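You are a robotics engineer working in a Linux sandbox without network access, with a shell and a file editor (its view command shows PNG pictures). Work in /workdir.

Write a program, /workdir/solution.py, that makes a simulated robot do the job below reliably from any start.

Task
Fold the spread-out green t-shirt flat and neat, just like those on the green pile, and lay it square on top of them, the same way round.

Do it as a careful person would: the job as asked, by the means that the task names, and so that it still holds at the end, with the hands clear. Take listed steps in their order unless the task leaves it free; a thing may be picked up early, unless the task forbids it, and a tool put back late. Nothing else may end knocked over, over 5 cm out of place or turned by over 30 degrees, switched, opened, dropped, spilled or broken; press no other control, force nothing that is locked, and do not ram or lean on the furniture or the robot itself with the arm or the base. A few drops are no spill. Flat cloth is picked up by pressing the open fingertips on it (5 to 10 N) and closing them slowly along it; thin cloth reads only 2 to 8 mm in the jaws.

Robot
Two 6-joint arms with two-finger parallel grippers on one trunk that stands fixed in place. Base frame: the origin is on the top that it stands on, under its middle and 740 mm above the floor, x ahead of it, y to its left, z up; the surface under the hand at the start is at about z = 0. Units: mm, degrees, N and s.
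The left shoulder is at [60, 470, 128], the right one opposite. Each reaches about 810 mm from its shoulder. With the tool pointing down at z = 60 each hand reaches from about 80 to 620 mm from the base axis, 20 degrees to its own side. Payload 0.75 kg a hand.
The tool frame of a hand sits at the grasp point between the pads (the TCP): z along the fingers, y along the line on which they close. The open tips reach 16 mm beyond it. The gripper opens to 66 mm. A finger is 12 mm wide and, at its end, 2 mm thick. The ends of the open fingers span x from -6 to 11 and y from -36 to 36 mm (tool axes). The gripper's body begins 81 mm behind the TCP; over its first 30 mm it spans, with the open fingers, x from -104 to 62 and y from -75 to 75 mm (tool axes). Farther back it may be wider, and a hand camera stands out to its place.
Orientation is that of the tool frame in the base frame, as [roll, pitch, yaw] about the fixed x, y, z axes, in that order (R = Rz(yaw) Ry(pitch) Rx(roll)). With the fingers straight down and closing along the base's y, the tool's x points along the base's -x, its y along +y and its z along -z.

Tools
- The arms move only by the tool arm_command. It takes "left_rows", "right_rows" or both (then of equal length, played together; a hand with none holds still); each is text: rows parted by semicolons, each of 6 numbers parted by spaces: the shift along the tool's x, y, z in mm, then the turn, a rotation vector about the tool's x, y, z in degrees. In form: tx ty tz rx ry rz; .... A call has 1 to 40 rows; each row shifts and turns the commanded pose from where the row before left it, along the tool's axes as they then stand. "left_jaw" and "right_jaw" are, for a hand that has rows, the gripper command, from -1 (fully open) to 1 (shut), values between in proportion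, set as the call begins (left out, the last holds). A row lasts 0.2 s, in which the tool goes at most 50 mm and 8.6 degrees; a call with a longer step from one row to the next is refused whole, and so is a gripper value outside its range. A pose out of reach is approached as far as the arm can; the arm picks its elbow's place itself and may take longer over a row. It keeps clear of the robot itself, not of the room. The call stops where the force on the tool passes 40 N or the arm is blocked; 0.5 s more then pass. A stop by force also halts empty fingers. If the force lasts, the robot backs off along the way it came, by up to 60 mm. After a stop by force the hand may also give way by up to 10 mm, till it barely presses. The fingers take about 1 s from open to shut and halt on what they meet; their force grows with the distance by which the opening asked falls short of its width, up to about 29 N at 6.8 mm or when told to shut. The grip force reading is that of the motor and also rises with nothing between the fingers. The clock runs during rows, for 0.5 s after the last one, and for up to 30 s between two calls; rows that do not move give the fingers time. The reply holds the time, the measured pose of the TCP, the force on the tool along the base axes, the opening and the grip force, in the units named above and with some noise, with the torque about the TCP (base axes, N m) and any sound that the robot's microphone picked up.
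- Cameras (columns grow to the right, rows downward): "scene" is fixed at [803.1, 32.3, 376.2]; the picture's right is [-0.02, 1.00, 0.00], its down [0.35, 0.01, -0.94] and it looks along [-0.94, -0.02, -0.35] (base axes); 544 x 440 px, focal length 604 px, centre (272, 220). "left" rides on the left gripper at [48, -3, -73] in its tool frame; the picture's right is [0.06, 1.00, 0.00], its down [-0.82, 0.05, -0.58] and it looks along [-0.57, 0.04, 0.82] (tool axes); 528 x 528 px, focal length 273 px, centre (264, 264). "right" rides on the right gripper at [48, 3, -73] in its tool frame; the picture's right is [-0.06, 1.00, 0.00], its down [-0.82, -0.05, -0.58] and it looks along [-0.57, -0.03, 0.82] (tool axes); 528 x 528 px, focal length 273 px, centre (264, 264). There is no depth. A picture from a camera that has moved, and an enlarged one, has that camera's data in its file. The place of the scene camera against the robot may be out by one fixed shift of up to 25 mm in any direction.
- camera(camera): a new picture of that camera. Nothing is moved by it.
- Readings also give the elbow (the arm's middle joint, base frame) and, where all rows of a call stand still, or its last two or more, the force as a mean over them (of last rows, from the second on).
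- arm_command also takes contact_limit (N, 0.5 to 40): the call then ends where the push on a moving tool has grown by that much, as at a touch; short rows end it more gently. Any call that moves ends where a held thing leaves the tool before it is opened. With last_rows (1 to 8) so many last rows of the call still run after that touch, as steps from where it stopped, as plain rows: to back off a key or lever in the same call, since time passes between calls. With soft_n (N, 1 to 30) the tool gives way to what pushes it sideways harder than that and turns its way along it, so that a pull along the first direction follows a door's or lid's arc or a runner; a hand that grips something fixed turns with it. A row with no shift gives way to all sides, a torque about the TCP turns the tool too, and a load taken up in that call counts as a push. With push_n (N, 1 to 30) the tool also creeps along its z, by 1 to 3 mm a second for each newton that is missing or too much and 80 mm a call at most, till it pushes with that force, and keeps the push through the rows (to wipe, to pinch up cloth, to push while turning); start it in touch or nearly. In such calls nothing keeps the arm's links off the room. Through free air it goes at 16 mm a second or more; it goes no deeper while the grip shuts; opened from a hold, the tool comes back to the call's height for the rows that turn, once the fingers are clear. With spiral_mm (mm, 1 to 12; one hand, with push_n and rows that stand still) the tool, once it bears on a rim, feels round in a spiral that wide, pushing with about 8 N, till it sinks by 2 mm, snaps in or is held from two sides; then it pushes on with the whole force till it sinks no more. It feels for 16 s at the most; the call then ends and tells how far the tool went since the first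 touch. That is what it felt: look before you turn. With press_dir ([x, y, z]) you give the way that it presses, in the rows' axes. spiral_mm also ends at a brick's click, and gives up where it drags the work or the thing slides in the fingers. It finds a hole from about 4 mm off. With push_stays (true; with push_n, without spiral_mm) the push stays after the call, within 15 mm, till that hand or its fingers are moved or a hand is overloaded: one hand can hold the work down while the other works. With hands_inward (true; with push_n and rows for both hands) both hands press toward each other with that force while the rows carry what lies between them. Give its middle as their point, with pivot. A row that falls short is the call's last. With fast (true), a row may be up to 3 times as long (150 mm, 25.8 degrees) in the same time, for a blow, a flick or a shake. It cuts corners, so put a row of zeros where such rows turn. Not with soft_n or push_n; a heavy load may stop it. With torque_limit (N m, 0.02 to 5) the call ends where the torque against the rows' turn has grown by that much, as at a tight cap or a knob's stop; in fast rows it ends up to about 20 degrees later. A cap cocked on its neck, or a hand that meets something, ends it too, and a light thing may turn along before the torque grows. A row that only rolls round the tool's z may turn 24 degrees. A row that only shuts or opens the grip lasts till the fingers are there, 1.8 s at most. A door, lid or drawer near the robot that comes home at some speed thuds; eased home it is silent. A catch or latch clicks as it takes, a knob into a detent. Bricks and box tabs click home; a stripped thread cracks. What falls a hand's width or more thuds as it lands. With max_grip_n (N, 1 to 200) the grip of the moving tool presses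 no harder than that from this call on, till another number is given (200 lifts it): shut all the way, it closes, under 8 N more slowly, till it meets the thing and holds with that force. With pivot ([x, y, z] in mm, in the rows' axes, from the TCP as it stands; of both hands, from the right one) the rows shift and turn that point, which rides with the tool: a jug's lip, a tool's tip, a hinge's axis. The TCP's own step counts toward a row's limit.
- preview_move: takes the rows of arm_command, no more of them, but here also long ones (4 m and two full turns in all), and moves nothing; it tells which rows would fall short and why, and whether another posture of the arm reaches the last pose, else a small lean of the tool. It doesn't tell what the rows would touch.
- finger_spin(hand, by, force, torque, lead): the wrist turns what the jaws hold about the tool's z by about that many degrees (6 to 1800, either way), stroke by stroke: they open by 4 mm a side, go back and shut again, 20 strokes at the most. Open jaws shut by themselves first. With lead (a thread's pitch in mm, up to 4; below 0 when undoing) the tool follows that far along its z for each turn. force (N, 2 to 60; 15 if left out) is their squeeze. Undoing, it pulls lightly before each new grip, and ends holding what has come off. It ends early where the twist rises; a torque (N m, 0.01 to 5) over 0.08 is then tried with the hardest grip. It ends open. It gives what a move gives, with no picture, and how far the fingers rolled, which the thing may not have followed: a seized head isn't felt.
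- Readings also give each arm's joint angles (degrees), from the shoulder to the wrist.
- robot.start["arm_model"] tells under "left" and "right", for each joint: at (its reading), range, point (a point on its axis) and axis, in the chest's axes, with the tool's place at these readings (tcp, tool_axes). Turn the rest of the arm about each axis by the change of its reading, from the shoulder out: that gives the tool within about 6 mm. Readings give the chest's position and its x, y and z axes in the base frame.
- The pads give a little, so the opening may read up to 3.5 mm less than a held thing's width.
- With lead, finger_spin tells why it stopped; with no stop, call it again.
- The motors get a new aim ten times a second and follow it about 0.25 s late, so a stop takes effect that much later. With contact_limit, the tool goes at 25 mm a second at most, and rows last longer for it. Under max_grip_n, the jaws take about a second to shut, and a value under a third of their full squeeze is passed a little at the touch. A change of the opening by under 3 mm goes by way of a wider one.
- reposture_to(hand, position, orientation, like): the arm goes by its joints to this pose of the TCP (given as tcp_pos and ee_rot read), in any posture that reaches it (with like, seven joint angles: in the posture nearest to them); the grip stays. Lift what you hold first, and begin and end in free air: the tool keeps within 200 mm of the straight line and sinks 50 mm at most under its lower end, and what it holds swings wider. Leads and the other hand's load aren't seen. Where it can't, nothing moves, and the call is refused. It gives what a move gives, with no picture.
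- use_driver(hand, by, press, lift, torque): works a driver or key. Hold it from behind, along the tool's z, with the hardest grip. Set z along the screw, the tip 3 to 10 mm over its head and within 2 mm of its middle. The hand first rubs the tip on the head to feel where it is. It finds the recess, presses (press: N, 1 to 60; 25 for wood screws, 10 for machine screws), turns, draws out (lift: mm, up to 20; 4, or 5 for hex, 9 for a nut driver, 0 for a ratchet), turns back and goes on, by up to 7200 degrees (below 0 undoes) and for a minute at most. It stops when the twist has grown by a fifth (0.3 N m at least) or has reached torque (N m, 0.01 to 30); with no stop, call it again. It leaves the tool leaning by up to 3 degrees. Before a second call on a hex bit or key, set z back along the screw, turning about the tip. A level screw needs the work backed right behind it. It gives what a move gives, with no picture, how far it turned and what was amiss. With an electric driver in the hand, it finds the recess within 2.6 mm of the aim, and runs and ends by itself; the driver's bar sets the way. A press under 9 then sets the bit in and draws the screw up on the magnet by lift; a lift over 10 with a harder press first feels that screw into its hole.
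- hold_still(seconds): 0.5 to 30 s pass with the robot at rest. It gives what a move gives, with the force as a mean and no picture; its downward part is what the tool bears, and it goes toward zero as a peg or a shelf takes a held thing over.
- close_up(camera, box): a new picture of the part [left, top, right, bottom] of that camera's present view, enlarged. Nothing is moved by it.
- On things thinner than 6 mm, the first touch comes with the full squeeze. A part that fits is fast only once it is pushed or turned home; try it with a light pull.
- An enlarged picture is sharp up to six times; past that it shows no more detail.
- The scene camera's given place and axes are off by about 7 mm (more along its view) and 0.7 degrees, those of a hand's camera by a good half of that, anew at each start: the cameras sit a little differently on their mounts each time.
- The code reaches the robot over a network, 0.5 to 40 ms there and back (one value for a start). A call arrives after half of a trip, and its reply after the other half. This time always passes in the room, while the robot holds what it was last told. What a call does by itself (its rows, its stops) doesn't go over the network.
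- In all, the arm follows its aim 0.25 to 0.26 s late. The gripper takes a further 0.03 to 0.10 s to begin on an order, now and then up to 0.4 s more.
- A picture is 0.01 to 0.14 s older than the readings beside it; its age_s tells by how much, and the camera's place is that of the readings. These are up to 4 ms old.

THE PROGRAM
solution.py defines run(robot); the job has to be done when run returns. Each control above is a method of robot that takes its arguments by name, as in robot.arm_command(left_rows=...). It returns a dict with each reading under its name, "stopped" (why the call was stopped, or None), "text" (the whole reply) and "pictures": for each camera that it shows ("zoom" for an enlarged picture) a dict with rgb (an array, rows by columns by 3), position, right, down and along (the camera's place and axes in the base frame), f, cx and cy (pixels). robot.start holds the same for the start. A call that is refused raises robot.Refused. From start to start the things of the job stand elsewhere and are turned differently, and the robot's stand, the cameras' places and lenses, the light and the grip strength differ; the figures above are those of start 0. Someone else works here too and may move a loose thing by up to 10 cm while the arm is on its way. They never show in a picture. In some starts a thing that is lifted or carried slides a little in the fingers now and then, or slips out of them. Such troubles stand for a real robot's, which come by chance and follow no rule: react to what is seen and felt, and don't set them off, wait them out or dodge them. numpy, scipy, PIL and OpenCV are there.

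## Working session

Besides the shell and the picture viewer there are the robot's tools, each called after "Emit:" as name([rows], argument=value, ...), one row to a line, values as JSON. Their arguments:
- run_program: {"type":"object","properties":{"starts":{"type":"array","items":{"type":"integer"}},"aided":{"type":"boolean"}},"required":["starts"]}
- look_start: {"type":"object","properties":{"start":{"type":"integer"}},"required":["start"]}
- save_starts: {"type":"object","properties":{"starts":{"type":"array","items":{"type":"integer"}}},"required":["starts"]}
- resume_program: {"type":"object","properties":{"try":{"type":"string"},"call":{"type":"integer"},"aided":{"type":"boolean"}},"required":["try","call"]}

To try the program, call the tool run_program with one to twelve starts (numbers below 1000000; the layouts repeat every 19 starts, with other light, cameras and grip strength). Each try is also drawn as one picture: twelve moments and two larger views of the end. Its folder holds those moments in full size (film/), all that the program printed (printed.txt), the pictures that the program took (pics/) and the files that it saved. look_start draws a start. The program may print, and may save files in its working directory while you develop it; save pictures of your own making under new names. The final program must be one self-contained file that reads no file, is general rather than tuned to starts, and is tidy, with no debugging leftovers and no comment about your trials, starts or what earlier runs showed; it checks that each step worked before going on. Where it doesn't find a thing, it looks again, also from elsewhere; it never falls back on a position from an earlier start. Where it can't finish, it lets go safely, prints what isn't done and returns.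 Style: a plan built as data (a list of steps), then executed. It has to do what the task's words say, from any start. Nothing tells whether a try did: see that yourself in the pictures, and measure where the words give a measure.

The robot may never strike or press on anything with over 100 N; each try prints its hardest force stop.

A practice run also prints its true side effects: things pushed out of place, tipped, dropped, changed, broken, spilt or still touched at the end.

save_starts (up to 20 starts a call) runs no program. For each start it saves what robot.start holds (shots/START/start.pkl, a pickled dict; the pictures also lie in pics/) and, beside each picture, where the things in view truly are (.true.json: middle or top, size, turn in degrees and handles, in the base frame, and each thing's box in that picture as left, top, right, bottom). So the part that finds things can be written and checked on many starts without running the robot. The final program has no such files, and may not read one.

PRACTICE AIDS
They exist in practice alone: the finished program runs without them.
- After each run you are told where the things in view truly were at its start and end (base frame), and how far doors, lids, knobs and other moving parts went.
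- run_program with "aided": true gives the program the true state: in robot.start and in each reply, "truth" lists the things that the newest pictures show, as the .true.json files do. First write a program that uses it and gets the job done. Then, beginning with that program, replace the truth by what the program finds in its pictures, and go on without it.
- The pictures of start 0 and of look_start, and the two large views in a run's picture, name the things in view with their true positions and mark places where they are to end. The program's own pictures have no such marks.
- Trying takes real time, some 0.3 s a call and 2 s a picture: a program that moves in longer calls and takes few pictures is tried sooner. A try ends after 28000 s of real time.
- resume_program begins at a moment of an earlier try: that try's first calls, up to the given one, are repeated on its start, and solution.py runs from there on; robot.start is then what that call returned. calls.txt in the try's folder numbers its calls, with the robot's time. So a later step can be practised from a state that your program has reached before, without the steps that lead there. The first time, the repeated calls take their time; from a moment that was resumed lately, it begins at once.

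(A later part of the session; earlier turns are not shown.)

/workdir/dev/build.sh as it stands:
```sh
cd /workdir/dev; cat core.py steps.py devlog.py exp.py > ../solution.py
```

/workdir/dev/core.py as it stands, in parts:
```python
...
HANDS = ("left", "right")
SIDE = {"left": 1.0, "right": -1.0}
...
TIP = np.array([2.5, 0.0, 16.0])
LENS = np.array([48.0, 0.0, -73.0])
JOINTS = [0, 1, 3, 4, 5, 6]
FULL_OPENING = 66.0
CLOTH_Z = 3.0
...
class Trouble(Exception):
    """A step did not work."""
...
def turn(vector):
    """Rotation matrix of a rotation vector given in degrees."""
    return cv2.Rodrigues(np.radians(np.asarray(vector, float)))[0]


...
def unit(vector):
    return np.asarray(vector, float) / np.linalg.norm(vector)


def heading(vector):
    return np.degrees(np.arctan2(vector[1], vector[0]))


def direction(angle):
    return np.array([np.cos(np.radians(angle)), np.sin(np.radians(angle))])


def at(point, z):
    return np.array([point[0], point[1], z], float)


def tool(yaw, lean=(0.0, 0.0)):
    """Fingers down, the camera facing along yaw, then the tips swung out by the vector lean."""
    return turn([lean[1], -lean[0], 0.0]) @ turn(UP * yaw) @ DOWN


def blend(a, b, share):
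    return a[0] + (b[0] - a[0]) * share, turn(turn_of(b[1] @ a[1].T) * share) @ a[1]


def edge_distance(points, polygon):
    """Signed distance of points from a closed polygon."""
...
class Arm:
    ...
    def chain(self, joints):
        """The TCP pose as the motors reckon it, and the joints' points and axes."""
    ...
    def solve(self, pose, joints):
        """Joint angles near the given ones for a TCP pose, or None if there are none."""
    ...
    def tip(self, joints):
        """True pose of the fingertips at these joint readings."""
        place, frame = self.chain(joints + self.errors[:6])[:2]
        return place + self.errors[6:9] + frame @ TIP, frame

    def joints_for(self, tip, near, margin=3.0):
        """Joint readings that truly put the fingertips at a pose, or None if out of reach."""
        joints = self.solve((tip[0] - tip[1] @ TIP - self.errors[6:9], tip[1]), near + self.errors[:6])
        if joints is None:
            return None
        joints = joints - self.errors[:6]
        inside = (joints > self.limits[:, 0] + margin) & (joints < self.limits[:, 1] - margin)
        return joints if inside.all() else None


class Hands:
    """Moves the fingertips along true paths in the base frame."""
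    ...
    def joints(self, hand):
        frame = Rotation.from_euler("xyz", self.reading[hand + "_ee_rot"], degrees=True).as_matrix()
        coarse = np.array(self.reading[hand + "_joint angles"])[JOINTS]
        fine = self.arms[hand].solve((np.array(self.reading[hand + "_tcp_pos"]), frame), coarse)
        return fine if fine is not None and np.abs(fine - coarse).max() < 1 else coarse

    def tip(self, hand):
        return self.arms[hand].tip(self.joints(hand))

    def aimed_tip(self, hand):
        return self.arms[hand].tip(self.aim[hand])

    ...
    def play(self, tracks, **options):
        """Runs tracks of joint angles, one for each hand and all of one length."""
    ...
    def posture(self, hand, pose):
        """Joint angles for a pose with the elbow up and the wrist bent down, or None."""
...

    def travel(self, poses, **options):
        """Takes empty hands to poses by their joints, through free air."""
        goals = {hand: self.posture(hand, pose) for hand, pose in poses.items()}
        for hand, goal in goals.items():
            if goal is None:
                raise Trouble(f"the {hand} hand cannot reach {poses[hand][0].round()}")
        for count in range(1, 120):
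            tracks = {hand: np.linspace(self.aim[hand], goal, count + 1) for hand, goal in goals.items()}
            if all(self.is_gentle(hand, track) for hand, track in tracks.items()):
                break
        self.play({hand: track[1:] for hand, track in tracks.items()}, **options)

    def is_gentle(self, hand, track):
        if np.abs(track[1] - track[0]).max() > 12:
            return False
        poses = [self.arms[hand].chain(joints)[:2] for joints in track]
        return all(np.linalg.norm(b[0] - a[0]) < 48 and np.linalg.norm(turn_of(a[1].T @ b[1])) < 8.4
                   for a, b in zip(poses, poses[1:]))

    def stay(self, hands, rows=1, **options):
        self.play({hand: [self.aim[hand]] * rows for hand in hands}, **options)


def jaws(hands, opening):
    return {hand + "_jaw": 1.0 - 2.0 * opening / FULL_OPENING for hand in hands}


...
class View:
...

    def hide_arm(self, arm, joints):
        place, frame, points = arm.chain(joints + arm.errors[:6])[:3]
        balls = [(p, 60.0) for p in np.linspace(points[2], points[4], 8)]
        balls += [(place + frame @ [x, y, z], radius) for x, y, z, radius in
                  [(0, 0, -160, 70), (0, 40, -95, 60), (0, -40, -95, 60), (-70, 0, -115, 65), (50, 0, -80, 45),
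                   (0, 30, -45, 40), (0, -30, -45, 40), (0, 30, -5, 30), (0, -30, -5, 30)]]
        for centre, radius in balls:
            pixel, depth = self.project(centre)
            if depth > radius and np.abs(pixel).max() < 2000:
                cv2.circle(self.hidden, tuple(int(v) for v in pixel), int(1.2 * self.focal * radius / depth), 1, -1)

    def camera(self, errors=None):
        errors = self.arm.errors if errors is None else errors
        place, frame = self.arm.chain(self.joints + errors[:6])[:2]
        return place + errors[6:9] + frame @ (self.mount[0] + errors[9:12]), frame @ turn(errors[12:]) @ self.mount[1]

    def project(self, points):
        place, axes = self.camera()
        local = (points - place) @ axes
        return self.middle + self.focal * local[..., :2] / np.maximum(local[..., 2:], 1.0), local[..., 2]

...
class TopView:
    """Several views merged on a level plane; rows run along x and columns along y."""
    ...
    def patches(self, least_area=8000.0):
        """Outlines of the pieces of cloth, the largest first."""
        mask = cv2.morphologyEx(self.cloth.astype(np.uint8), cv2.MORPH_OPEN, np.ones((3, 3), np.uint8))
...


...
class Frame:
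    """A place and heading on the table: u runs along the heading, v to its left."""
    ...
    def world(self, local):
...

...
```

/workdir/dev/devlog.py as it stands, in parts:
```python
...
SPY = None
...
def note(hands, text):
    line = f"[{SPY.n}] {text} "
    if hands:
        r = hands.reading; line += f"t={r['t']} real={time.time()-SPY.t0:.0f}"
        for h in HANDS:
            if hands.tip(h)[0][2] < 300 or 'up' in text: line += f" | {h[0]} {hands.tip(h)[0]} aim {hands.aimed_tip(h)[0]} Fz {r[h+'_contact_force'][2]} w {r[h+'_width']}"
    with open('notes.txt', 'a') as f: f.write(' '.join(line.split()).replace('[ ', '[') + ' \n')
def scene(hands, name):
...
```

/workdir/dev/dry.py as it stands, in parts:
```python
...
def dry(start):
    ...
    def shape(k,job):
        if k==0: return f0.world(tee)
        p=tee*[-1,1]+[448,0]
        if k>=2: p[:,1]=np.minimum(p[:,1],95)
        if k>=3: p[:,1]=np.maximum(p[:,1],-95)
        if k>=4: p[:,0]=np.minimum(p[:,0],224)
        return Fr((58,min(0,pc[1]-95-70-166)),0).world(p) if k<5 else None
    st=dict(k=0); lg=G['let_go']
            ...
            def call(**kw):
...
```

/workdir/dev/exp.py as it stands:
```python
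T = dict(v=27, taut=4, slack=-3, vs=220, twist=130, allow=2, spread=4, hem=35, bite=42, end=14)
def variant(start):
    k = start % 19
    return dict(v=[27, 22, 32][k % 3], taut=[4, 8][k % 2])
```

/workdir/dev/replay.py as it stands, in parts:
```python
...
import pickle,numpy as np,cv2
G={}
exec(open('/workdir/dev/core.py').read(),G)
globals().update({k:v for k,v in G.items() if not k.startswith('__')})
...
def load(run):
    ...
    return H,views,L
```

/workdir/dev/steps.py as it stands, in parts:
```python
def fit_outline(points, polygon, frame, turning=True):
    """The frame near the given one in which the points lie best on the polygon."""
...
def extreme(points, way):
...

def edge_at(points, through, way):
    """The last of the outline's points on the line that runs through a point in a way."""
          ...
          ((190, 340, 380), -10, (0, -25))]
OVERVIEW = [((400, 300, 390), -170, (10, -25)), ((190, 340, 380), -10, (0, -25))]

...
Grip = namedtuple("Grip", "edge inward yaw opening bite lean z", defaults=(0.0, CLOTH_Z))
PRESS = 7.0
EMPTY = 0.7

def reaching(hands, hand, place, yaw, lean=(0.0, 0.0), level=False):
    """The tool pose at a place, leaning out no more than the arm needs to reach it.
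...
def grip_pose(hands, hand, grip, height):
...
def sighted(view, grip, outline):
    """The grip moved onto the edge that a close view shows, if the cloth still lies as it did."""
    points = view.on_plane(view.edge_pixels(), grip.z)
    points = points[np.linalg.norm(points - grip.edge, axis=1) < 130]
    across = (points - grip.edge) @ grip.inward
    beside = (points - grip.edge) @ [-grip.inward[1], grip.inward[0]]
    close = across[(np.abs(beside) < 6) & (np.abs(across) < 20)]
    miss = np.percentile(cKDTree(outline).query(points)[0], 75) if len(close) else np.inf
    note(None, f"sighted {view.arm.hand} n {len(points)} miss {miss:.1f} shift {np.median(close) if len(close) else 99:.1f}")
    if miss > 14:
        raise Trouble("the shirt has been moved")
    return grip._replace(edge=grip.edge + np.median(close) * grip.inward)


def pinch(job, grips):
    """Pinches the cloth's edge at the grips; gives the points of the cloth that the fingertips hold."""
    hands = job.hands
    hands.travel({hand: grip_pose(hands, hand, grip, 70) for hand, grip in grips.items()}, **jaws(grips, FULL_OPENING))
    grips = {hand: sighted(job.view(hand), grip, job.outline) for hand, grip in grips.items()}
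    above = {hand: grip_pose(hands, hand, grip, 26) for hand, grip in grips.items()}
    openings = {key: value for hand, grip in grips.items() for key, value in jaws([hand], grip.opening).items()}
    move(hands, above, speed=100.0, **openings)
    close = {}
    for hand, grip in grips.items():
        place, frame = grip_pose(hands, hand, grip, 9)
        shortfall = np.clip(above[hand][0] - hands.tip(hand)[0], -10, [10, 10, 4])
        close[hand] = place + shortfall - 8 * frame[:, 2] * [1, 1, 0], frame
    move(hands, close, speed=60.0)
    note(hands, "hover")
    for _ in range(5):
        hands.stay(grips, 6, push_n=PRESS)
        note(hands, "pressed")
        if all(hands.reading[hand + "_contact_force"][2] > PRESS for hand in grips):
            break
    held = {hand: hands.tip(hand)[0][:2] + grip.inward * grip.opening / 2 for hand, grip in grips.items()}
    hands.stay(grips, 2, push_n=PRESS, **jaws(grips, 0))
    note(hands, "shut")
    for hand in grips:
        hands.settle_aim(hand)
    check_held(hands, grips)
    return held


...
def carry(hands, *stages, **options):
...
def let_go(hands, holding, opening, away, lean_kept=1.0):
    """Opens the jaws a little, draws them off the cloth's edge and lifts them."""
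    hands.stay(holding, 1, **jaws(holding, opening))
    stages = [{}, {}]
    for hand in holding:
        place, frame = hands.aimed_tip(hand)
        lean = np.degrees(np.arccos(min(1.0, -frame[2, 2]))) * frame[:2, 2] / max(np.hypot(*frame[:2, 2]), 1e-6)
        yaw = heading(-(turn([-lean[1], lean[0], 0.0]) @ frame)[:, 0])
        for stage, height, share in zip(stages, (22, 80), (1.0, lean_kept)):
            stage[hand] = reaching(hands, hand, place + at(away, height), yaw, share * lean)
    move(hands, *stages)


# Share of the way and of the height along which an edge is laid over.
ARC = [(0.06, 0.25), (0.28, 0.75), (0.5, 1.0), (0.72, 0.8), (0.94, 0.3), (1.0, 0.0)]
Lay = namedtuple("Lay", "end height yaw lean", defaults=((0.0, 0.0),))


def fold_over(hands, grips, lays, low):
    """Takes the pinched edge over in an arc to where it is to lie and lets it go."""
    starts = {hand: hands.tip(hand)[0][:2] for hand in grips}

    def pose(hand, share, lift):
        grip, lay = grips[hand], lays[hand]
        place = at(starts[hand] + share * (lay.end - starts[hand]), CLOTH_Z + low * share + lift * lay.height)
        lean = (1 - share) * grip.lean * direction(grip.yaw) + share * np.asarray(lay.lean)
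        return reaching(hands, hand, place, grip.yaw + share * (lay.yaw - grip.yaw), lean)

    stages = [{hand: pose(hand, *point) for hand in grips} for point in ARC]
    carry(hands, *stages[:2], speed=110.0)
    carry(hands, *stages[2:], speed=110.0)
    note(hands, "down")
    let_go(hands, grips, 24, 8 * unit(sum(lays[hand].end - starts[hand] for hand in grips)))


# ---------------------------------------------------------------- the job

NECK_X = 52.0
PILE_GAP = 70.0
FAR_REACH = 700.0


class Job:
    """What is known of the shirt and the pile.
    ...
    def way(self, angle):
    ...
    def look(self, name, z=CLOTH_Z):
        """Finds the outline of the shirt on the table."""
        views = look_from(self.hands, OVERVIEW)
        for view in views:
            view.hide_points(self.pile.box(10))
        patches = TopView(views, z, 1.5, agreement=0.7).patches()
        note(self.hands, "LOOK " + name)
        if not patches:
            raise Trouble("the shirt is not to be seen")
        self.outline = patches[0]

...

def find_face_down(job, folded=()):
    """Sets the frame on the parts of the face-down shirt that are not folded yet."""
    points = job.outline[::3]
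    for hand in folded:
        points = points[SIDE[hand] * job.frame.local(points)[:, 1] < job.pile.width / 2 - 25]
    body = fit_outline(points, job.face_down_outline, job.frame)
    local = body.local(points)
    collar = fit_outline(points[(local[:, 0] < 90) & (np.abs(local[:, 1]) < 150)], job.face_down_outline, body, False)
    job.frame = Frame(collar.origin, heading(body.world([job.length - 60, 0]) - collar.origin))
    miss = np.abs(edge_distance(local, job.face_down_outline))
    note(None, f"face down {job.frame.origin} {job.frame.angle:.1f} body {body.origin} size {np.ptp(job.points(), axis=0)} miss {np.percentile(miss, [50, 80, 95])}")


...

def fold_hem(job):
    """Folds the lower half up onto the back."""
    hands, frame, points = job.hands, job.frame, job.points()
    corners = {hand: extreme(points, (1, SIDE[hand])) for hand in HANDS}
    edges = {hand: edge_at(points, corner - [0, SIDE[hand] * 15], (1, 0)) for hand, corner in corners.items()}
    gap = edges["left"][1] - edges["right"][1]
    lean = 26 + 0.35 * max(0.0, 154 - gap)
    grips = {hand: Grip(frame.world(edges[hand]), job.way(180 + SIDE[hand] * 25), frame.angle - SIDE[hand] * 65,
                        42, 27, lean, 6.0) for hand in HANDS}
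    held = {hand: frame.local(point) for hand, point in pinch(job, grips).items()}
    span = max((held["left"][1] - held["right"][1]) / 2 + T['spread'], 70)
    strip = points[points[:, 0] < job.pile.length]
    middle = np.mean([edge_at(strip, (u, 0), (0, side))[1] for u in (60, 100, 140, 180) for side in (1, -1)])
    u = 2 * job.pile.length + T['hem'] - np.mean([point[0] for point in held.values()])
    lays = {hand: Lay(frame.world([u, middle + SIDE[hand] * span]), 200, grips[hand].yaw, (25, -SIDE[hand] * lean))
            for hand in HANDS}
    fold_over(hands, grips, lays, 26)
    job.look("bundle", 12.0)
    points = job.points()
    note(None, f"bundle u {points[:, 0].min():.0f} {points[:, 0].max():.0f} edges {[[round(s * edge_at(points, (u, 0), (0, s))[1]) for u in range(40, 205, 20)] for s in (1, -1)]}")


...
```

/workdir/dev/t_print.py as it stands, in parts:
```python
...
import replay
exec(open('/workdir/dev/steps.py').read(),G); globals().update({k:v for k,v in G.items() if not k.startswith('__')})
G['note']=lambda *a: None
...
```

```bash
cd /workdir; python3 - <<'EOF'
p='dev/steps.py'; s=open(p).read()
s=s.replace("OVERVIEW = [((400, 300, 390), -170, (10, -25)), ((190, 340, 380), -10, (0, -25))]",
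            "OVERVIEW = [((400, 140, 350), -170, (33, 0)), ((210, 145, 350), -170, (33, 0))]")
s=s.replace("patches = TopView(views, z, 1.5, agreement=0.7).patches()","patches = TopView(views, z, 1.5).patches()")
s=s.replace("NECK_X = 52.0","NECK_X = 74.0")
s=s.replace("miss = np.percentile(cKDTree(outline).query(points)[0], 75) if len(close) else np.inf","miss = np.median(cKDTree(outline).query(points)[0]) if len(close) else np.inf")
s=s.replace("if miss > 14:","if miss > 16:")
a=s.index("# Share of the way and of the height"); b=s.index("# ---------------------------------------------------------------- the job")
s=s[:a]+'''# Share of the way and of the height along which an edge is laid over.
ARC = [(0.06, 0.25), (0.28, 0.75), (0.5, 1.0), (0.72, 0.8), (0.94, 0.3), (1.0, 0.0)]
Lay = namedtuple("Lay", "end height yaw lean swing", defaults=(0.0, 0.0))


def lean_of(frame):
    return np.degrees(np.arccos(min(1.0, -frame[2, 2]))) * frame[:2, 2] / max(np.hypot(*frame[:2, 2]), 1e-6)


def fold_over(hands, grips, lays, low, tilt=0.0):
    """Takes the pinched edge over in an arc to where it is to lie and lets it go."""
    starts = {hand: hands.tip(hand)[0][:2] for hand in grips}
    leans = {hand: lean_of(hands.aimed_tip(hand)[1]) @ direction(grips[hand].yaw) for hand in grips}

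    def pose(hand, share, lift):
        grip, lay = grips[hand], lays[hand]
        place = starts[hand] + share * (lay.end - starts[hand])
        place[0] += lay.swing * np.interp(share, (0.28, 0.72, 0.94, 1.0), (0, 1, 0.8, 0))
        yaw = grip.yaw + share * (lay.yaw - grip.yaw)
        lean = (leans[hand] + share * (lay.lean - leans[hand])) * direction(yaw) + (share * tilt, 0)
        return reaching(hands, hand, at(place, CLOTH_Z + low * share + lift * lay.height), yaw, lean)

    stages = [{hand: pose(hand, *point) for hand in grips} for point in ARC]
    carry(hands, *stages[:2], speed=110.0)
    carry(hands, *stages[2:], speed=110.0)
    note(hands, "down")
    let_go(hands, grips, 24, 8 * unit(sum(lays[hand].end - starts[hand] for hand in grips)))


'''+s[b:]
s=s.replace("        lean = np.degrees(np.arccos(min(1.0, -frame[2, 2]))) * frame[:2, 2] / max(np.hypot(*frame[:2, 2]), 1e-6)\n","        lean = lean_of(frame)\n")
a=s.index("def find_face_down"); b=s.index("def fold_hem")
s=s[:a]+'''def find_face_down(job):
    """Sets the frame on the middle line of the face-down shirt."""
    points = job.outline[::3]
    body = fit_outline(points, job.face_down_outline, job.frame)
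    local = body.local(points)
    collar = fit_outline(points[(local[:, 0] < 90) & (np.abs(local[:, 1]) < 150)], job.face_down_outline, body, False)
    hem = fit_outline(points[local[:, 0] > job.length - 120], job.face_down_outline, body, False)
    job.frame = Frame(collar.origin, heading(hem.world([job.length - 60, 0]) - collar.origin))
    miss = np.abs(edge_distance(local, job.face_down_outline))
    note(None, f"face down {job.frame.origin} {job.frame.angle:.1f} body {body.origin} size {np.ptp(job.points(), axis=0)} miss {np.percentile(miss, [50, 80, 95])}")


def fold_side(job, hand):
    """Folds a side with its sleeve onto the back: the near hand takes the hem, the other one the sleeve."""
    hands, frame, points = job.hands, job.frame, job.points()
    side, other = SIDE[hand], HANDS[hand == "left"]
    line = job.pile.width / 2
    hem = edge_at(points, extreme(points, (1, side)) - [18, 0], (0, side))
    for v in np.arange(min(T['vs'], (side * points[:, 1]).max() - 18), line, -3.0):
        sleeve = edge_at(points, (0, side * v), (-1, 0))
        if np.linalg.norm(frame.world(sleeve) - hands.arms[other].shoulder[:2]) < FAR_REACH:
            break
    grips = {hand: Grip(frame.world(hem), job.way(-side * 90), frame.angle, 36, 23),
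             other: Grip(frame.world(sleeve), job.way(-side * 18), frame.angle + side * 72, 38, 25)}
    held = {key: frame.local(point) for key, point in pinch(job, grips).items()}
    lays = {}
    for key, allow, twist, lean, swing in ((hand, T['allow'], 0, 0, 0), (other, T['allow2'], T['twist'], T['lean'], T['swing'])):
        u, v = held[key] * [1, side]
        lays[key] = Lay(frame.world([u, side * (2 * line + allow - v)]), T['arc'] * (v - line), grips[key].yaw - side * twist, lean, swing)
    note(None, f"held {held} lays {[frame.local(lay.end) for lay in lays.values()]}")
    fold_over(hands, grips, lays, 16)
    job.look("side0" if hand == "left" else "side1", 6.0)
    unmoved = points[::6]
    rest = job.outline[side * frame.local(job.outline)[:, 1] < -20][::3]
    job.frame = fit_outline(rest, unmoved, frame)
    points = job.points()
    note(None, f"slid {frame.local(job.frame.origin)} {job.frame.angle - frame.angle:.1f} edges {[[round(s * edge_at(points, (u, 0), (0, s))[1]) for u in range(40, 425, 54)] for s in (1, -1)]}")


'''+s[b:]
s=s.replace("grips[hand].yaw, (25, -SIDE[hand] * lean))","grips[hand].yaw, lean)").replace("fold_over(hands, grips, lays, 26)","fold_over(hands, grips, lays, 26, 14)")
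s=s.replace("FAR_REACH = 700.0","FAR_REACH = 722.0")
open(p,'w').write(s)
p='dev/devlog.py'; s=open(p).read()
s=s.replace("    with open('notes.txt'","""    if 'LOOK' in text:
        for t in SPY.log[-1][2].get('truth') or []:
            if 'own_corners' in t: line += f" TRUE top {t['top_z']} mid {t['centre']} neck {t['neck']} own {t['own_corners']} corners {t['corners']}".replace('.0', '')
    with open('notes.txt'""")
open(p,'w').write(s)
open('dev/exp.py','w').write('''T = dict(v=29, taut=8, slack=-3, vs=220, twist=130, allow=16, allow2=26, arc=0.92, lean=0, swing=0, spread=4, hem=35, bite=42, end=18)
def variant(start):
    k = ORDER.index(start % 19) if start % 19 in ORDER else 0
    return dict(lean=[0, 32][k % 2], swing=[0, 35][k // 2 % 2], vs=[200, 220, 240][k // 4])
ORDER = [0, 1, 2, 3, 4, 5, 7, 8, 9, 10, 11, 12]
''')
EOF
sed -i 's/Fr((58,min/Fr((68,min/' dev/dry.py; sh dev/build.sh; (python3 dev/dry.py 0 1 2 3 4 5 > /tmp/a.txt & python3 dev/dry.py 7 8 9 10 11 12 > /tmp/b.txt; wait); cat /tmp/a.txt /tmp/b.txt
```

```text
0 /tmp/tmp10n_oeg8_start0 [114] END height 29.0 print shift [-0.5 -0.4]
1 /tmp/tmpfhy7j_gx_start1 [114] END height 28.0 print shift [-0.1 -0. ]
2 /tmp/tmpyyreh9nr_start2 [114] END height 28.0 print shift [-0.1 -0. ]
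3 /tmp/tmp5vybnqk7_start3 [114] END height 28.0 print shift [0.2 -0.2]
4 /tmp/tmpogag4whu_start4 [114] END height 28.0 print shift [-0. 0.]
5 /tmp/tmpmuz8ib1t_start5 [114] END height 27.0 print shift [0. -0.2]
7 /tmp/tmppv4lcpa8_start7 [114] END height 27.0 print shift [-0. -0.4]
8 /tmp/tmpto9t1h8r_start8 [114] END height 28.0 print shift [-0.1 0. ]
9 /tmp/tmp01zsyds7_start9 [114] END height 28.0 print shift [0. 0.1]
10 /tmp/tmpwwmavq2l_start10 [114] END height 28.0 print shift [0. 0.]
11 /tmp/tmpus11mznw_start11 [114] END height 27.0 print shift [0.5 0.1]
12 /tmp/tmprpde32fh_start12 [114] END height 28.0 print shift [0.1 -0.3]
```

```bash
cd /workdir; cat > dev/clear.py <<'EOF'
"""clear.py DIR : least distances from the pole and between the arms, per call."""
import sys; sys.path.insert(0,'/workdir/dev')
from replay import *
L=pickle.load(open(sys.argv[1]+'/log.pkl','rb'))
class R: start=L['start']
H=Hands(R()); out=[]
for i,(name,kw,rep,am) in enumerate(L['log']):
    if name!='arm_command': continue
    B={}
    for h in HANDS:
        p,R_=H.arms[h].chain(am[h])[:2]; q=am[h]; B[h]=[]
        rows=[np.array([float(v) for v in x.split()]) for x in kw[h+'_rows'].split(';')] if h+'_rows' in kw else [np.zeros(6)]*max(len(kw.get(k+'_rows','').split(';')) for k in HANDS)
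        for r in rows[::-1]:
            q=H.arms[h].solve((p,R_),q); P=H.arms[h].chain(q)[2]
            pts=[(x,40) for x in np.linspace(P[2],P[4],8)]+[(p+R_@[0,0,-160],40)]+[(p+R_@[x,y,-95],15) for x in (-90,0,48) for y in (-60,0,60)]+[(p+R_@[0,y,0],8) for y in (-25,25)]
            B[h].append(np.array([np.r_[a,b] for a,b in pts])); R_=R_@turn(r[3:]).T; p=p-R_@r[:3]
        B[h]=np.array(B[h])
    pole=min((np.hypot(B[h][...,0],B[h][...,1])-B[h][...,3]).min() for h in HANDS)
    a,b=B['left'][:,:,None],B['right'][:,None]; arms=(np.linalg.norm(a[...,:3]-b[...,:3],axis=-1)-a[...,3]-b[...,3]).min()
    if pole<70 or arms<50: out.append(f'{i+1}: pole {pole:.0f} arms {arms:.0f}')
print('; '.join(out))
EOF
for d in /tmp/tmp10n_oeg8_start0 /tmp/tmpfhy7j_gx_start1 /tmp/tmpwwmavq2l_start10 runs/012_start11; do python3 dev/clear.py $d; done
```

```text
36: pole 74 arms -29; 42: pole 34 arms 17; 45: pole 66 arms 116; 46: pole 66 arms 134; 47: pole 66 arms 138; 48: pole 66 arms 138; 49: pole 46 arms 116; 50: pole 48 arms 99; 53: pole 83 arms 2; 59: pole 34 arms 17; 62: pole 66 arms 116; 63: pole 66 arms 134; 64: pole 66 arms 138; 65: pole 66 arms 138; 66: pole 46 arms 117; 67: pole 47 arms 97; 70: pole 83 arms 2; 76: pole 97 arms -27; 79: pole 371 arms 11; 80: pole 372 arms 15; 81: pole 372 arms 18; 82: pole 372 arms 18; 83: pole 321 arms 14; 84: pole 62 arms 4; 85: pole 62 arms 4; 86: pole 55 arms 4; 87: pole 59 arms -29; 103: pole 93 arms 14; 104: pole 93 arms 26
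36: pole 74 arms -29; 42: pole 34 arms 17; 45: pole 66 arms 115; 46: pole 66 arms 134; 47: pole 66 arms 138; 48: pole 66 arms 138; 49: pole 27 arms 127; 50: pole 10 arms 117; 51: pole 53 arms 174; 52: pole 50 arms 165; 53: pole 58 arms -3; 59: pole 34 arms 17; 62: pole 67 arms 116; 63: pole 67 arms 133; 64: pole 67 arms 137; 65: pole 67 arms 137; 66: pole 27 arms 127; 67: pole 11 arms 115; 68: pole 53 arms 173; 69: pole 50 arms 164; 70: pole 59 arms -3; 76: pole 97 arms -27; 79: pole 371 arms 10; 80: pole 372 arms 14; 81: pole 372 arms 18; 82: pole 372 arms 18; 83: pole 321 arms 14; 84: pole 63 arms 4; 85: pole 63 arms 4; 86: pole 55 arms 4; 87: pole 59 arms -29; 103: pole 93 arms 14; 104: pole 93 arms 27
36: pole 74 arms -29; 42: pole 34 arms 17; 45: pole 67 arms 114; 46: pole 67 arms 132; 47: pole 67 arms 136; 48: pole 67 arms 136; 49: pole 26 arms 126; 50: pole 10 arms 115; 51: pole 55 arms 171; 52: pole 52 arms 166; 53: pole 61 arms -4; 59: pole 34 arms 17; 62: pole 67 arms 114; 63: pole 67 arms 132; 64: pole 67 arms 136; 65: pole 67 arms 136; 66: pole 27 arms 126; 67: pole 11 arms 114; 68: pole 55 arms 172; 69: pole 52 arms 166; 70: pole 61 arms -4; 76: pole 97 arms -27; 79: pole 371 arms 11; 80: pole 371 arms 15; 81: pole 372 arms 18; 82: pole 372 arms 18; 83: pole 321 arms 14; 84: pole 63 arms 4; 85: pole 63 arms 4; 86: pole 55 arms 4; 87: pole 59 arms -29; 103: pole 93 arms 14; 104: pole 93 arms 25
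42: pole 58 arms 38; 45: pole 37 arms 121; 46: pole 37 arms 139; 47: pole 37 arms 142; 48: pole 37 arms 142; 49: pole 37 arms 142; 50: pole 52 arms 84; 51: pole 53 arms 71; 52: pole 56 arms 142; 53: pole 61 arms 138; 60: pole 59 arms 35; 63: pole 39 arms 110; 64: pole 39 arms 131; 65: pole 40 arms 134; 66: pole 40 arms 134; 67: pole 53 arms 82; 68: pole 50 arms 66; 69: pole 53 arms 140; 70: pole 58 arms 136; 77: pole 348 arms 17; 80: pole 350 arms 18; 81: pole 352 arms 27; 82: pole 353 arms 33; 83: pole 353 arms 33; 84: pole 267 arms 13; 85: pole 33 arms 31; 86: pole 33 arms 77; 87: pole 32 arms 77; 88: pole 30 arms 12
```

```bash
cd /workdir; python3 - <<'EOF'
p='dev/core.py'; s=open(p).read()
a=s.index("    def hide_arm(self, arm, joints):"); b=s.index("    def camera(self, errors=None):")
s=s[:a]+'''    def hide_arm(self, arm, joints):
        for centre, radius in zip(*arm.balls(joints)):
            pixel, depth = self.project(centre)
            if depth > radius and np.abs(pixel).max() < 2000:
                cv2.circle(self.hidden, tuple(int(v) for v in pixel), int(1.2 * self.focal * radius / depth), 1, -1)

'''+s[b:]
s=s.replace('''    def joints_for(self, tip''','''    def balls(self, joints):
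        """Centres and radii of balls that enclose the forearm and the hand."""
        place, frame, points = self.chain(joints + self.errors[:6])[:3]
        centres = np.vstack([np.linspace(points[2], points[4], 8), place + HAND_BALLS[:, :3] @ frame.T])
        return centres, np.r_[[60.0] * 8, HAND_BALLS[:, 3]]

    def joints_for(self, tip''')
s=s.replace('''JOINTS = [0''','''HAND_BALLS = np.array([(0, 0, -160, 70), (0, 40, -95, 60), (0, -40, -95, 60), (-70, 0, -115, 65), (50, 0, -80, 45),
                       (0, 30, -45, 40), (0, -30, -45, 40), (0, 30, -5, 30), (0, -30, -5, 30)], float)
JOINTS = [0''').replace("LENS = np.array([48.0, 0.0, -73.0])\n","")
a=s.index("    def travel(self, poses"); b=s.index("    def is_gentle")
s=s[:a]+'''    def travel(self, poses, **options):
        """Takes empty hands to poses by their joints, by way of their own sides if they would come close."""
        goals = {hand: self.posture(hand, pose) for hand, pose in poses.items()}
        for hand, goal in goals.items():
            if goal is None:
                raise Trouble(f"the {hand} hand cannot reach {poses[hand][0].round()}")
        gaps = [self.gap({hand: self.aim[hand] + share * (goals.get(hand, self.aim[hand]) - self.aim[hand]) for hand in HANDS})
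                for share in np.linspace(0, 1, 21)]
        if min(gaps) < min(10.0, gaps[0], gaps[-1]) - 1:
            self.swing({hand: self.posture(hand, aside(hand)) for hand in HANDS}, **options)
        self.swing(goals, **options)

    def gap(self, joints):
        (left, left_radii), (right, right_radii) = (self.arms[hand].balls(joints[hand]) for hand in HANDS)
        return (np.linalg.norm(left[:, None] - right, axis=2) - left_radii[:, None] - right_radii).min()

    def swing(self, goals, **options):
        for count in range(1, 120):
            tracks = {hand: np.linspace(self.aim[hand], goal, count + 1) for hand, goal in goals.items()}
            if all(self.is_gentle(hand, track) for hand, track in tracks.items()):
                break
        self.play({hand: track[1:] for hand, track in tracks.items()}, **options)

'''+s[b:]
s=s.replace('''def blend(a, b''','''def aside(hand):
    return np.array([340.0, SIDE[hand] * 320, 280.0]), tool(-SIDE[hand] * 80)


def blend(a, b''')
open(p,'w').write(s)
p='dev/steps.py'; s=open(p).read()
s=s.replace("OVERVIEW = [((400, 140, 350), -170, (33, 0)), ((210, 145, 350), -170, (33, 0))]","OVERVIEW = [((400, 165, 350), -175, (33, 0)), ((230, 165, 350), -175, (33, 0))]")
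s=s.replace("        return reaching(hands, hand, at(place, CLOTH_Z + low * share + lift * lay.height), yaw, lean)","        lean[0] = min(lean[0], (place[0] - MAST_CLEARANCE) / 3.7)\n        return reaching(hands, hand, at(place, CLOTH_Z + low * share + lift * lay.height), yaw, lean)")
s=s.replace("PRESS = 7.0","PRESS = 7.0\nMAST_CLEARANCE = 95.0")
open(p,'w').write(s)
EOF
sh dev/build.sh; (python3 dev/dry.py 0 9 > /tmp/a.txt & python3 dev/dry.py 3 10 > /tmp/b.txt; wait); cat /tmp/a.txt /tmp/b.txt; for d in $(cat /tmp/a.txt /tmp/b.txt | awk '{print $2}' | head -4); do python3 dev/clear.py $d | tr ';' '\n' | awk '$3<45 || $5<25' | tr '\n' ';'; echo; done
```

```text
0 /tmp/tmp0j7wpq81_start0 [121] END height 29.0 print shift [-0.5 -0.4]
9 /tmp/tmp8uaemwg2_start9 [121] END height 28.0 print shift [0. 0.1]
3 /tmp/tmpp5d5z8y3_start3 [121] END height 28.0 print shift [0.2 -0.2]
10 /tmp/tmp04htrjn1_start10 [121] END height 28.0 print shift [0. 0.]
 82: pole 362 arms 10; 85: pole 371 arms 11; 86: pole 372 arms 15; 87: pole 372 arms 18; 88: pole 372 arms 18; 89: pole 320 arms 14; 90: pole 86 arms 6; 91: pole 86 arms 7; 92: pole 78 arms 7; 93: pole 116 arms 13; 110: pole 110 arms 6; 111: pole 116 arms 23;
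 82: pole 362 arms 11; 85: pole 364 arms 11; 86: pole 365 arms 16; 87: pole 365 arms 19; 88: pole 365 arms 19; 89: pole 314 arms 15; 90: pole 82 arms 7; 91: pole 82 arms 8; 92: pole 77 arms 8; 93: pole 109 arms 13; 110: pole 108 arms -2; 111: pole 113 arms 14;
 82: pole 362 arms 11; 85: pole 371 arms 11; 86: pole 371 arms 16; 87: pole 372 arms 19; 88: pole 372 arms 19; 89: pole 322 arms 15; 90: pole 88 arms 7; 91: pole 88 arms 8; 92: pole 81 arms 8; 93: pole 119 arms 14; 110: pole 111 arms 7; 111: pole 114 arms 24;
 82: pole 362 arms 10; 85: pole 371 arms 11; 86: pole 372 arms 15; 87: pole 372 arms 18; 88: pole 372 arms 18; 89: pole 321 arms 14; 90: pole 87 arms 6; 91: pole 87 arms 7; 92: pole 79 arms 7; 93: pole 117 arms 13; 110: pole 111 arms 5; 111: pole 116 arms 23;
```

```bash
cd /workdir; python3 - <<'EOF'
p='dev/steps.py'; s=open(p).read()
s=s.replace("    hands.travel({hand: grip_pose(hands, hand, grip, 70) for hand, grip in grips.items()}, **jaws(grips, FULL_OPENING))",
"    hands.travel({hand: grip_pose(hands, hand, grips[hand], 70) if hand in grips else aside(hand) for hand in HANDS},\n                 **jaws(HANDS, FULL_OPENING))")
open(p,'w').write(s)
EOF
sh dev/build.sh; python3 dev/dry.py 9
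```

```text
9 /tmp/tmpt595q6zg_start9 [121] END height 28.0 print shift [0. 0.1]
```

Emit:
run_program(starts=[0,1,2,3,4,5,7,8,9,10,11,12], aided=true)

```text
start 0: the program ran to its end; ended at 200 s after 122 calls; force stops 0; side effects: none; picture: runs/013_start0/film.png
truly, at the start (base frame, mm): green t-shirt middle [319.0, 12.0, 2.0], its own corners (two of the hem, then the upper outer ends) [[81.0, 170.0, 2.0], [94.0, -163.0, 2.0], [443.0, -235.0, 3.0], [424.0, 269.0, 3.0]], the middle of its top edge [522.0, 20.0, 2.0], 100% lying open; folded green t-shirt middle [374.0, 409.0, 52.0], turned 90.0 degrees; folded green t-shirt middle [368.0, 415.0, 31.0], turned 91.0 degrees; folded green t-shirt middle [365.0, 411.0, 10.0], turned 89.0 degrees
truly, at the end (base frame, mm): green t-shirt middle [382.0, 406.0, 80.0], its own corners (two of the hem, then the upper outer ends) [[279.0, 349.0, 70.0], [350.0, 435.0, 84.0], [378.0, 369.0, 90.0], [373.0, 442.0, 87.0]], the middle of its top edge [290.0, 423.0, 64.0], 24% lying open; folded green t-shirt middle [374.0, 409.0, 52.0], turned 90.0 degrees; folded green t-shirt middle [368.0, 415.0, 31.0], turned 91.0 degrees; folded green t-shirt middle [365.0, 411.0, 10.0], turned 89.0 degrees

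start 1: the program ran to its end; ended at 196 s after 122 calls; force stops 0; side effects: none; picture: runs/013_start1/film.png
truly, at the start (base frame, mm): green t-shirt middle [282.0, 20.0, 2.0], its own corners (two of the hem, then the upper outer ends) [[21.0, 135.0, 2.0], [90.0, -190.0, 2.0], [446.0, -203.0, 3.0], [342.0, 291.0, 3.0]], the middle of its top edge [481.0, 62.0, 2.0], 100% lying open; folded green t-shirt middle [374.0, 459.0, 52.0], turned 90.0 degrees; folded green t-shirt middle [368.0, 465.0, 31.0], turned 91.0 degrees; folded green t-shirt middle [365.0, 461.0, 10.0], turned 89.0 degrees
truly, at the end (base frame, mm): green t-shirt middle [387.0, 458.0, 81.0], its own corners (two of the hem, then the upper outer ends) [[275.0, 398.0, 67.0], [323.0, 489.0, 80.0], [408.0, 453.0, 70.0], [407.0, 424.0, 71.0]], the middle of its top edge [292.0, 459.0, 64.0], 23% lying open; folded green t-shirt middle [376.0, 459.0, 52.0], turned 90.0 degrees; folded green t-shirt middle [368.0, 465.0, 31.0], turned 91.0 degrees; folded green t-shirt middle [365.0, 461.0, 10.0], turned 89.0 degrees

start 2: the program ran to its end; ended at 195 s after 121 calls; force stops 0; side effects: none; picture: runs/013_start2/film.png
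truly, at the start (base frame, mm): green t-shirt middle [284.0, -69.0, 2.0], its own corners (two of the hem, then the upper outer ends) [[53.0, 99.0, 2.0], [52.0, -234.0, 2.0], [397.0, -322.0, 3.0], [400.0, 183.0, 3.0]], the middle of its top edge [487.0, -70.0, 2.0], 100% lying open; folded green t-shirt middle [324.0, 359.0, 52.0], turned 90.0 degrees; folded green t-shirt middle [318.0, 365.0, 31.0], turned 91.0 degrees; folded green t-shirt middle [315.0, 361.0, 10.0], turned 89.0 degrees
truly, at the end (base frame, mm): green t-shirt middle [329.0, 370.0, 79.0], its own corners (two of the hem, then the upper outer ends) [[239.0, 263.0, 52.0], [219.0, 453.0, 57.0], [346.0, 366.0, 74.0], [338.0, 406.0, 84.0]], the middle of its top edge [242.0, 393.0, 66.0], 28% lying open; folded green t-shirt middle [327.0, 359.0, 52.0], turned 90.0 degrees; folded green t-shirt middle [320.0, 365.0, 31.0], turned 91.0 degrees; folded green t-shirt middle [316.0, 361.0, 10.0], turned 88.0 degrees

start 3: the program ran to its end; ended at 194 s after 121 calls; force stops 0; side effects: none; picture: runs/013_start3/film.png
truly, at the start (base frame, mm): green t-shirt middle [264.0, 73.0, 2.0], its own corners (two of the hem, then the upper outer ends) [[13.0, 209.0, 2.0], [56.0, -122.0, 2.0], [410.0, -163.0, 3.0], [346.0, 338.0, 3.0]], the middle of its top edge [465.0, 98.0, 2.0], 100% lying open; folded green t-shirt middle [324.0, 509.0, 52.0], turned 90.0 degrees; folded green t-shirt middle [318.0, 515.0, 31.0], turned 91.0 degrees; folded green t-shirt middle [315.0, 511.0, 10.0], turned 89.0 degrees
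truly, at the end (base frame, mm): green t-shirt middle [340.0, 518.0, 79.0], its own corners (two of the hem, then the upper outer ends) [[256.0, 462.0, 64.0], [228.0, 594.0, 69.0], [353.0, 445.0, 78.0], [332.0, 571.0, 87.0]], the middle of its top edge [233.0, 533.0, 64.0], 27% lying open; folded green t-shirt middle [324.0, 509.0, 52.0], turned 90.0 degrees; folded green t-shirt middle [318.0, 515.0, 31.0], turned 91.0 degrees; folded green t-shirt middle [315.0, 511.0, 10.0], turned 89.0 degrees

start 4: the program ran to its end; ended at 199 s after 122 calls; force stops 0; side effects: none; picture: runs/013_start4/film.png
truly, at the start (base frame, mm): green t-shirt middle [320.0, 83.0, 2.0], its own corners (two of the hem, then the upper outer ends) [[71.0, 221.0, 2.0], [110.0, -110.0, 2.0], [464.0, -154.0, 3.0], [404.0, 347.0, 3.0]], the middle of its top edge [522.0, 107.0, 2.0], 100% lying open; folded green t-shirt middle [374.0, 509.0, 52.0], turned 90.0 degrees; folded green t-shirt middle [368.0, 515.0, 31.0], turned 91.0 degrees; folded green t-shirt middle [365.0, 511.0, 10.0], turned 89.0 degrees
truly, at the end (base frame, mm): green t-shirt middle [391.0, 506.0, 81.0], its own corners (two of the hem, then the upper outer ends) [[276.0, 440.0, 74.0], [292.0, 527.0, 66.0], [395.0, 465.0, 76.0], [390.0, 551.0, 77.0]], the middle of its top edge [302.0, 521.0, 78.0], 23% lying open; folded green t-shirt middle [374.0, 509.0, 52.0], turned 90.0 degrees; folded green t-shirt middle [368.0, 515.0, 31.0], turned 91.0 degrees; folded green t-shirt middle [365.0, 511.0, 10.0], turned 89.0 degrees

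start 5: the program ran to its end; ended at 64 s after 46 calls; force stops 0; side effects: none; picture: runs/013_start5/film.png
truly, at the start (base frame, mm): green t-shirt middle [316.0, -49.0, 2.0], its own corners (two of the hem, then the upper outer ends) [[90.0, 124.0, 2.0], [79.0, -208.0, 2.0], [423.0, -305.0, 3.0], [439.0, 199.0, 3.0]], the middle of its top edge [519.0, -56.0, 2.0], 100% lying open; folded green t-shirt middle [374.0, 359.0, 52.0], turned 90.0 degrees; folded green t-shirt middle [368.0, 365.0, 31.0], turned 91.0 degrees; folded green t-shirt middle [365.0, 361.0, 10.0], turned 89.0 degrees
truly, at the end (base frame, mm): green t-shirt middle [258.0, 1.0, 3.0], its own corners (two of the hem, then the upper outer ends) [[488.0, 159.0, 2.0], [483.0, -162.0, 2.0], [161.0, -234.0, 3.0], [153.0, 246.0, 13.0]], the middle of its top edge [65.0, 3.0, 2.0], 99% lying open; folded green t-shirt middle [374.0, 359.0, 52.0], turned 90.0 degrees; folded green t-shirt middle [368.0, 365.0, 31.0], turned 91.0 degrees; folded green t-shirt middle [365.0, 361.0, 10.0], turned 89.0 degrees
TROUBLE fold the left side in the shirt has been moved

start 7: the program ran to its end; ended at 192 s after 121 calls; force stops 0; side effects: none; picture: runs/013_start7/film.png
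truly, at the start (base frame, mm): green t-shirt middle [297.0, -35.0, 2.0], its own corners (two of the hem, then the upper outer ends) [[64.0, 130.0, 2.0], [67.0, -203.0, 2.0], [414.0, -286.0, 3.0], [410.0, 218.0, 3.0]], the middle of its top edge [500.0, -33.0, 2.0], 100% lying open; folded green t-shirt middle [324.0, 409.0, 52.0], turned 90.0 degrees; folded green t-shirt middle [318.0, 415.0, 31.0], turned 91.0 degrees; folded green t-shirt middle [315.0, 411.0, 10.0], turned 89.0 degrees
truly, at the end (base frame, mm): green t-shirt middle [330.0, 421.0, 78.0], its own corners (two of the hem, then the upper outer ends) [[231.0, 345.0, 64.0], [228.0, 511.0, 37.0], [337.0, 382.0, 72.0], [323.0, 472.0, 96.0]], the middle of its top edge [226.0, 422.0, 71.0], 28% lying open; folded green t-shirt middle [324.0, 409.0, 52.0], turned 90.0 degrees; folded green t-shirt middle [318.0, 415.0, 31.0], turned 91.0 degrees; folded green t-shirt middle [315.0, 411.0, 10.0], turned 89.0 degrees

start 8: the program ran to its end; ended at 196 s after 121 calls; force stops 0; side effects: none; picture: runs/013_start8/film.png
truly, at the start (base frame, mm): green t-shirt middle [314.0, -54.0, 2.0], its own corners (two of the hem, then the upper outer ends) [[71.0, 96.0, 2.0], [95.0, -236.0, 2.0], [447.0, -297.0, 3.0], [411.0, 206.0, 3.0]], the middle of its top edge [516.0, -39.0, 2.0], 100% lying open; folded green t-shirt middle [374.0, 409.0, 52.0], turned 90.0 degrees; folded green t-shirt middle [368.0, 415.0, 31.0], turned 91.0 degrees; folded green t-shirt middle [365.0, 411.0, 10.0], turned 89.0 degrees
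truly, at the end (base frame, mm): green t-shirt middle [403.0, 414.0, 79.0], its own corners (two of the hem, then the upper outer ends) [[286.0, 355.0, 73.0], [297.0, 451.0, 68.0], [406.0, 352.0, 73.0], [404.0, 473.0, 79.0]], the middle of its top edge [297.0, 443.0, 81.0], 24% lying open; folded green t-shirt middle [374.0, 409.0, 52.0], turned 90.0 degrees; folded green t-shirt middle [368.0, 415.0, 31.0], turned 91.0 degrees; folded green t-shirt middle [365.0, 411.0, 10.0], turned 89.0 degrees

start 9: the program ran to its end; ended at 190 s after 121 calls; force stops 0; side effects: none; picture: runs/013_start9/film.png
truly, at the start (base frame, mm): green t-shirt middle [324.0, -100.0, 2.0], its own corners (two of the hem, then the upper outer ends) [[108.0, 87.0, 2.0], [79.0, -245.0, 2.0], [415.0, -361.0, 3.0], [459.0, 141.0, 3.0]], the middle of its top edge [526.0, -118.0, 2.0], 100% lying open; folded green t-shirt middle [374.0, 309.0, 52.0], turned 90.0 degrees; folded green t-shirt middle [368.0, 315.0, 31.0], turned 91.0 degrees; folded green t-shirt middle [365.0, 311.0, 10.0], turned 89.0 degrees
truly, at the end (base frame, mm): green t-shirt middle [375.0, 314.0, 82.0], its own corners (two of the hem, then the upper outer ends) [[317.0, 253.0, 66.0], [317.0, 377.0, 80.0], [336.0, 259.0, 92.0], [327.0, 365.0, 87.0]], the middle of its top edge [280.0, 317.0, 77.0], 24% lying open; folded green t-shirt middle [374.0, 309.0, 52.0], turned 90.0 degrees; folded green t-shirt middle [368.0, 315.0, 31.0], turned 91.0 degrees; folded green t-shirt middle [365.0, 311.0, 10.0], turned 89.0 degrees

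start 10: the program ran to its end; ended at 200 s after 121 calls; force stops 0; side effects: none; picture: runs/013_start10/film.png
truly, at the start (base frame, mm): green t-shirt middle [297.0, 20.0, 2.0], its own corners (two of the hem, then the upper outer ends) [[61.0, 180.0, 2.0], [71.0, -153.0, 2.0], [419.0, -229.0, 3.0], [404.0, 276.0, 3.0]], the middle of its top edge [500.0, 26.0, 2.0], 100% lying open; folded green t-shirt middle [374.0, 409.0, 52.0], turned 90.0 degrees; folded green t-shirt middle [368.0, 415.0, 31.0], turned 91.0 degrees; folded green t-shirt middle [365.0, 411.0, 10.0], turned 89.0 degrees
truly, at the end (base frame, mm): green t-shirt middle [398.0, 414.0, 82.0], its own corners (two of the hem, then the upper outer ends) [[344.0, 332.0, 64.0], [344.0, 470.0, 64.0], [362.0, 375.0, 84.0], [347.0, 458.0, 87.0]], the middle of its top edge [310.0, 412.0, 64.0], 23% lying open; folded green t-shirt middle [402.0, 408.0, 52.0], turned 94.0 degrees; folded green t-shirt middle [383.0, 414.0, 31.0], turned 92.0 degrees; folded green t-shirt middle [369.0, 409.0, 10.0], turned 89.0 degrees

start 11: the program ran to its end; ended at 195 s after 121 calls; force stops 0; side effects: none; picture: runs/013_start11/film.png
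truly, at the start (base frame, mm): green t-shirt middle [301.0, -2.0, 2.0], its own corners (two of the hem, then the upper outer ends) [[55.0, 141.0, 2.0], [87.0, -190.0, 2.0], [439.0, -243.0, 3.0], [391.0, 260.0, 3.0]], the middle of its top edge [503.0, 17.0, 2.0], 100% lying open; folded green t-shirt middle [374.0, 409.0, 52.0], turned 90.0 degrees; folded green t-shirt middle [368.0, 415.0, 31.0], turned 91.0 degrees; folded green t-shirt middle [365.0, 411.0, 10.0], turned 89.0 degrees
truly, at the end (base frame, mm): green t-shirt middle [383.0, 417.0, 83.0], its own corners (two of the hem, then the upper outer ends) [[290.0, 353.0, 74.0], [293.0, 478.0, 64.0], [383.0, 377.0, 82.0], [407.0, 433.0, 75.0]], the middle of its top edge [303.0, 415.0, 64.0], 25% lying open; folded green t-shirt middle [374.0, 409.0, 52.0], turned 90.0 degrees; folded green t-shirt middle [368.0, 415.0, 31.0], turned 91.0 degrees; folded green t-shirt middle [365.0, 411.0, 10.0], turned 89.0 degrees

start 12: the program ran to its end; ended at 197 s after 121 calls; force stops 0; side effects: none; picture: runs/013_start12/film.png
truly, at the start (base frame, mm): green t-shirt middle [290.0, -15.0, 2.0], its own corners (two of the hem, then the upper outer ends) [[74.0, 172.0, 2.0], [45.0, -160.0, 2.0], [382.0, -276.0, 3.0], [426.0, 227.0, 3.0]], the middle of its top edge [492.0, -32.0, 2.0], 100% lying open; folded green t-shirt middle [374.0, 409.0, 52.0], turned 90.0 degrees; folded green t-shirt middle [368.0, 415.0, 31.0], turned 91.0 degrees; folded green t-shirt middle [365.0, 411.0, 10.0], turned 89.0 degrees
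truly, at the end (base frame, mm): green t-shirt middle [393.0, 413.0, 79.0], its own corners (two of the hem, then the upper outer ends) [[295.0, 310.0, 62.0], [295.0, 471.0, 73.0], [396.0, 365.0, 79.0], [371.0, 453.0, 76.0]], the middle of its top edge [304.0, 451.0, 64.0], 27% lying open; folded green t-shirt middle [379.0, 409.0, 52.0], turned 90.0 degrees; folded green t-shirt middle [372.0, 414.0, 31.0], turned 91.0 degrees; folded green t-shirt middle [366.0, 411.0, 10.0], turned 89.0 degrees
```

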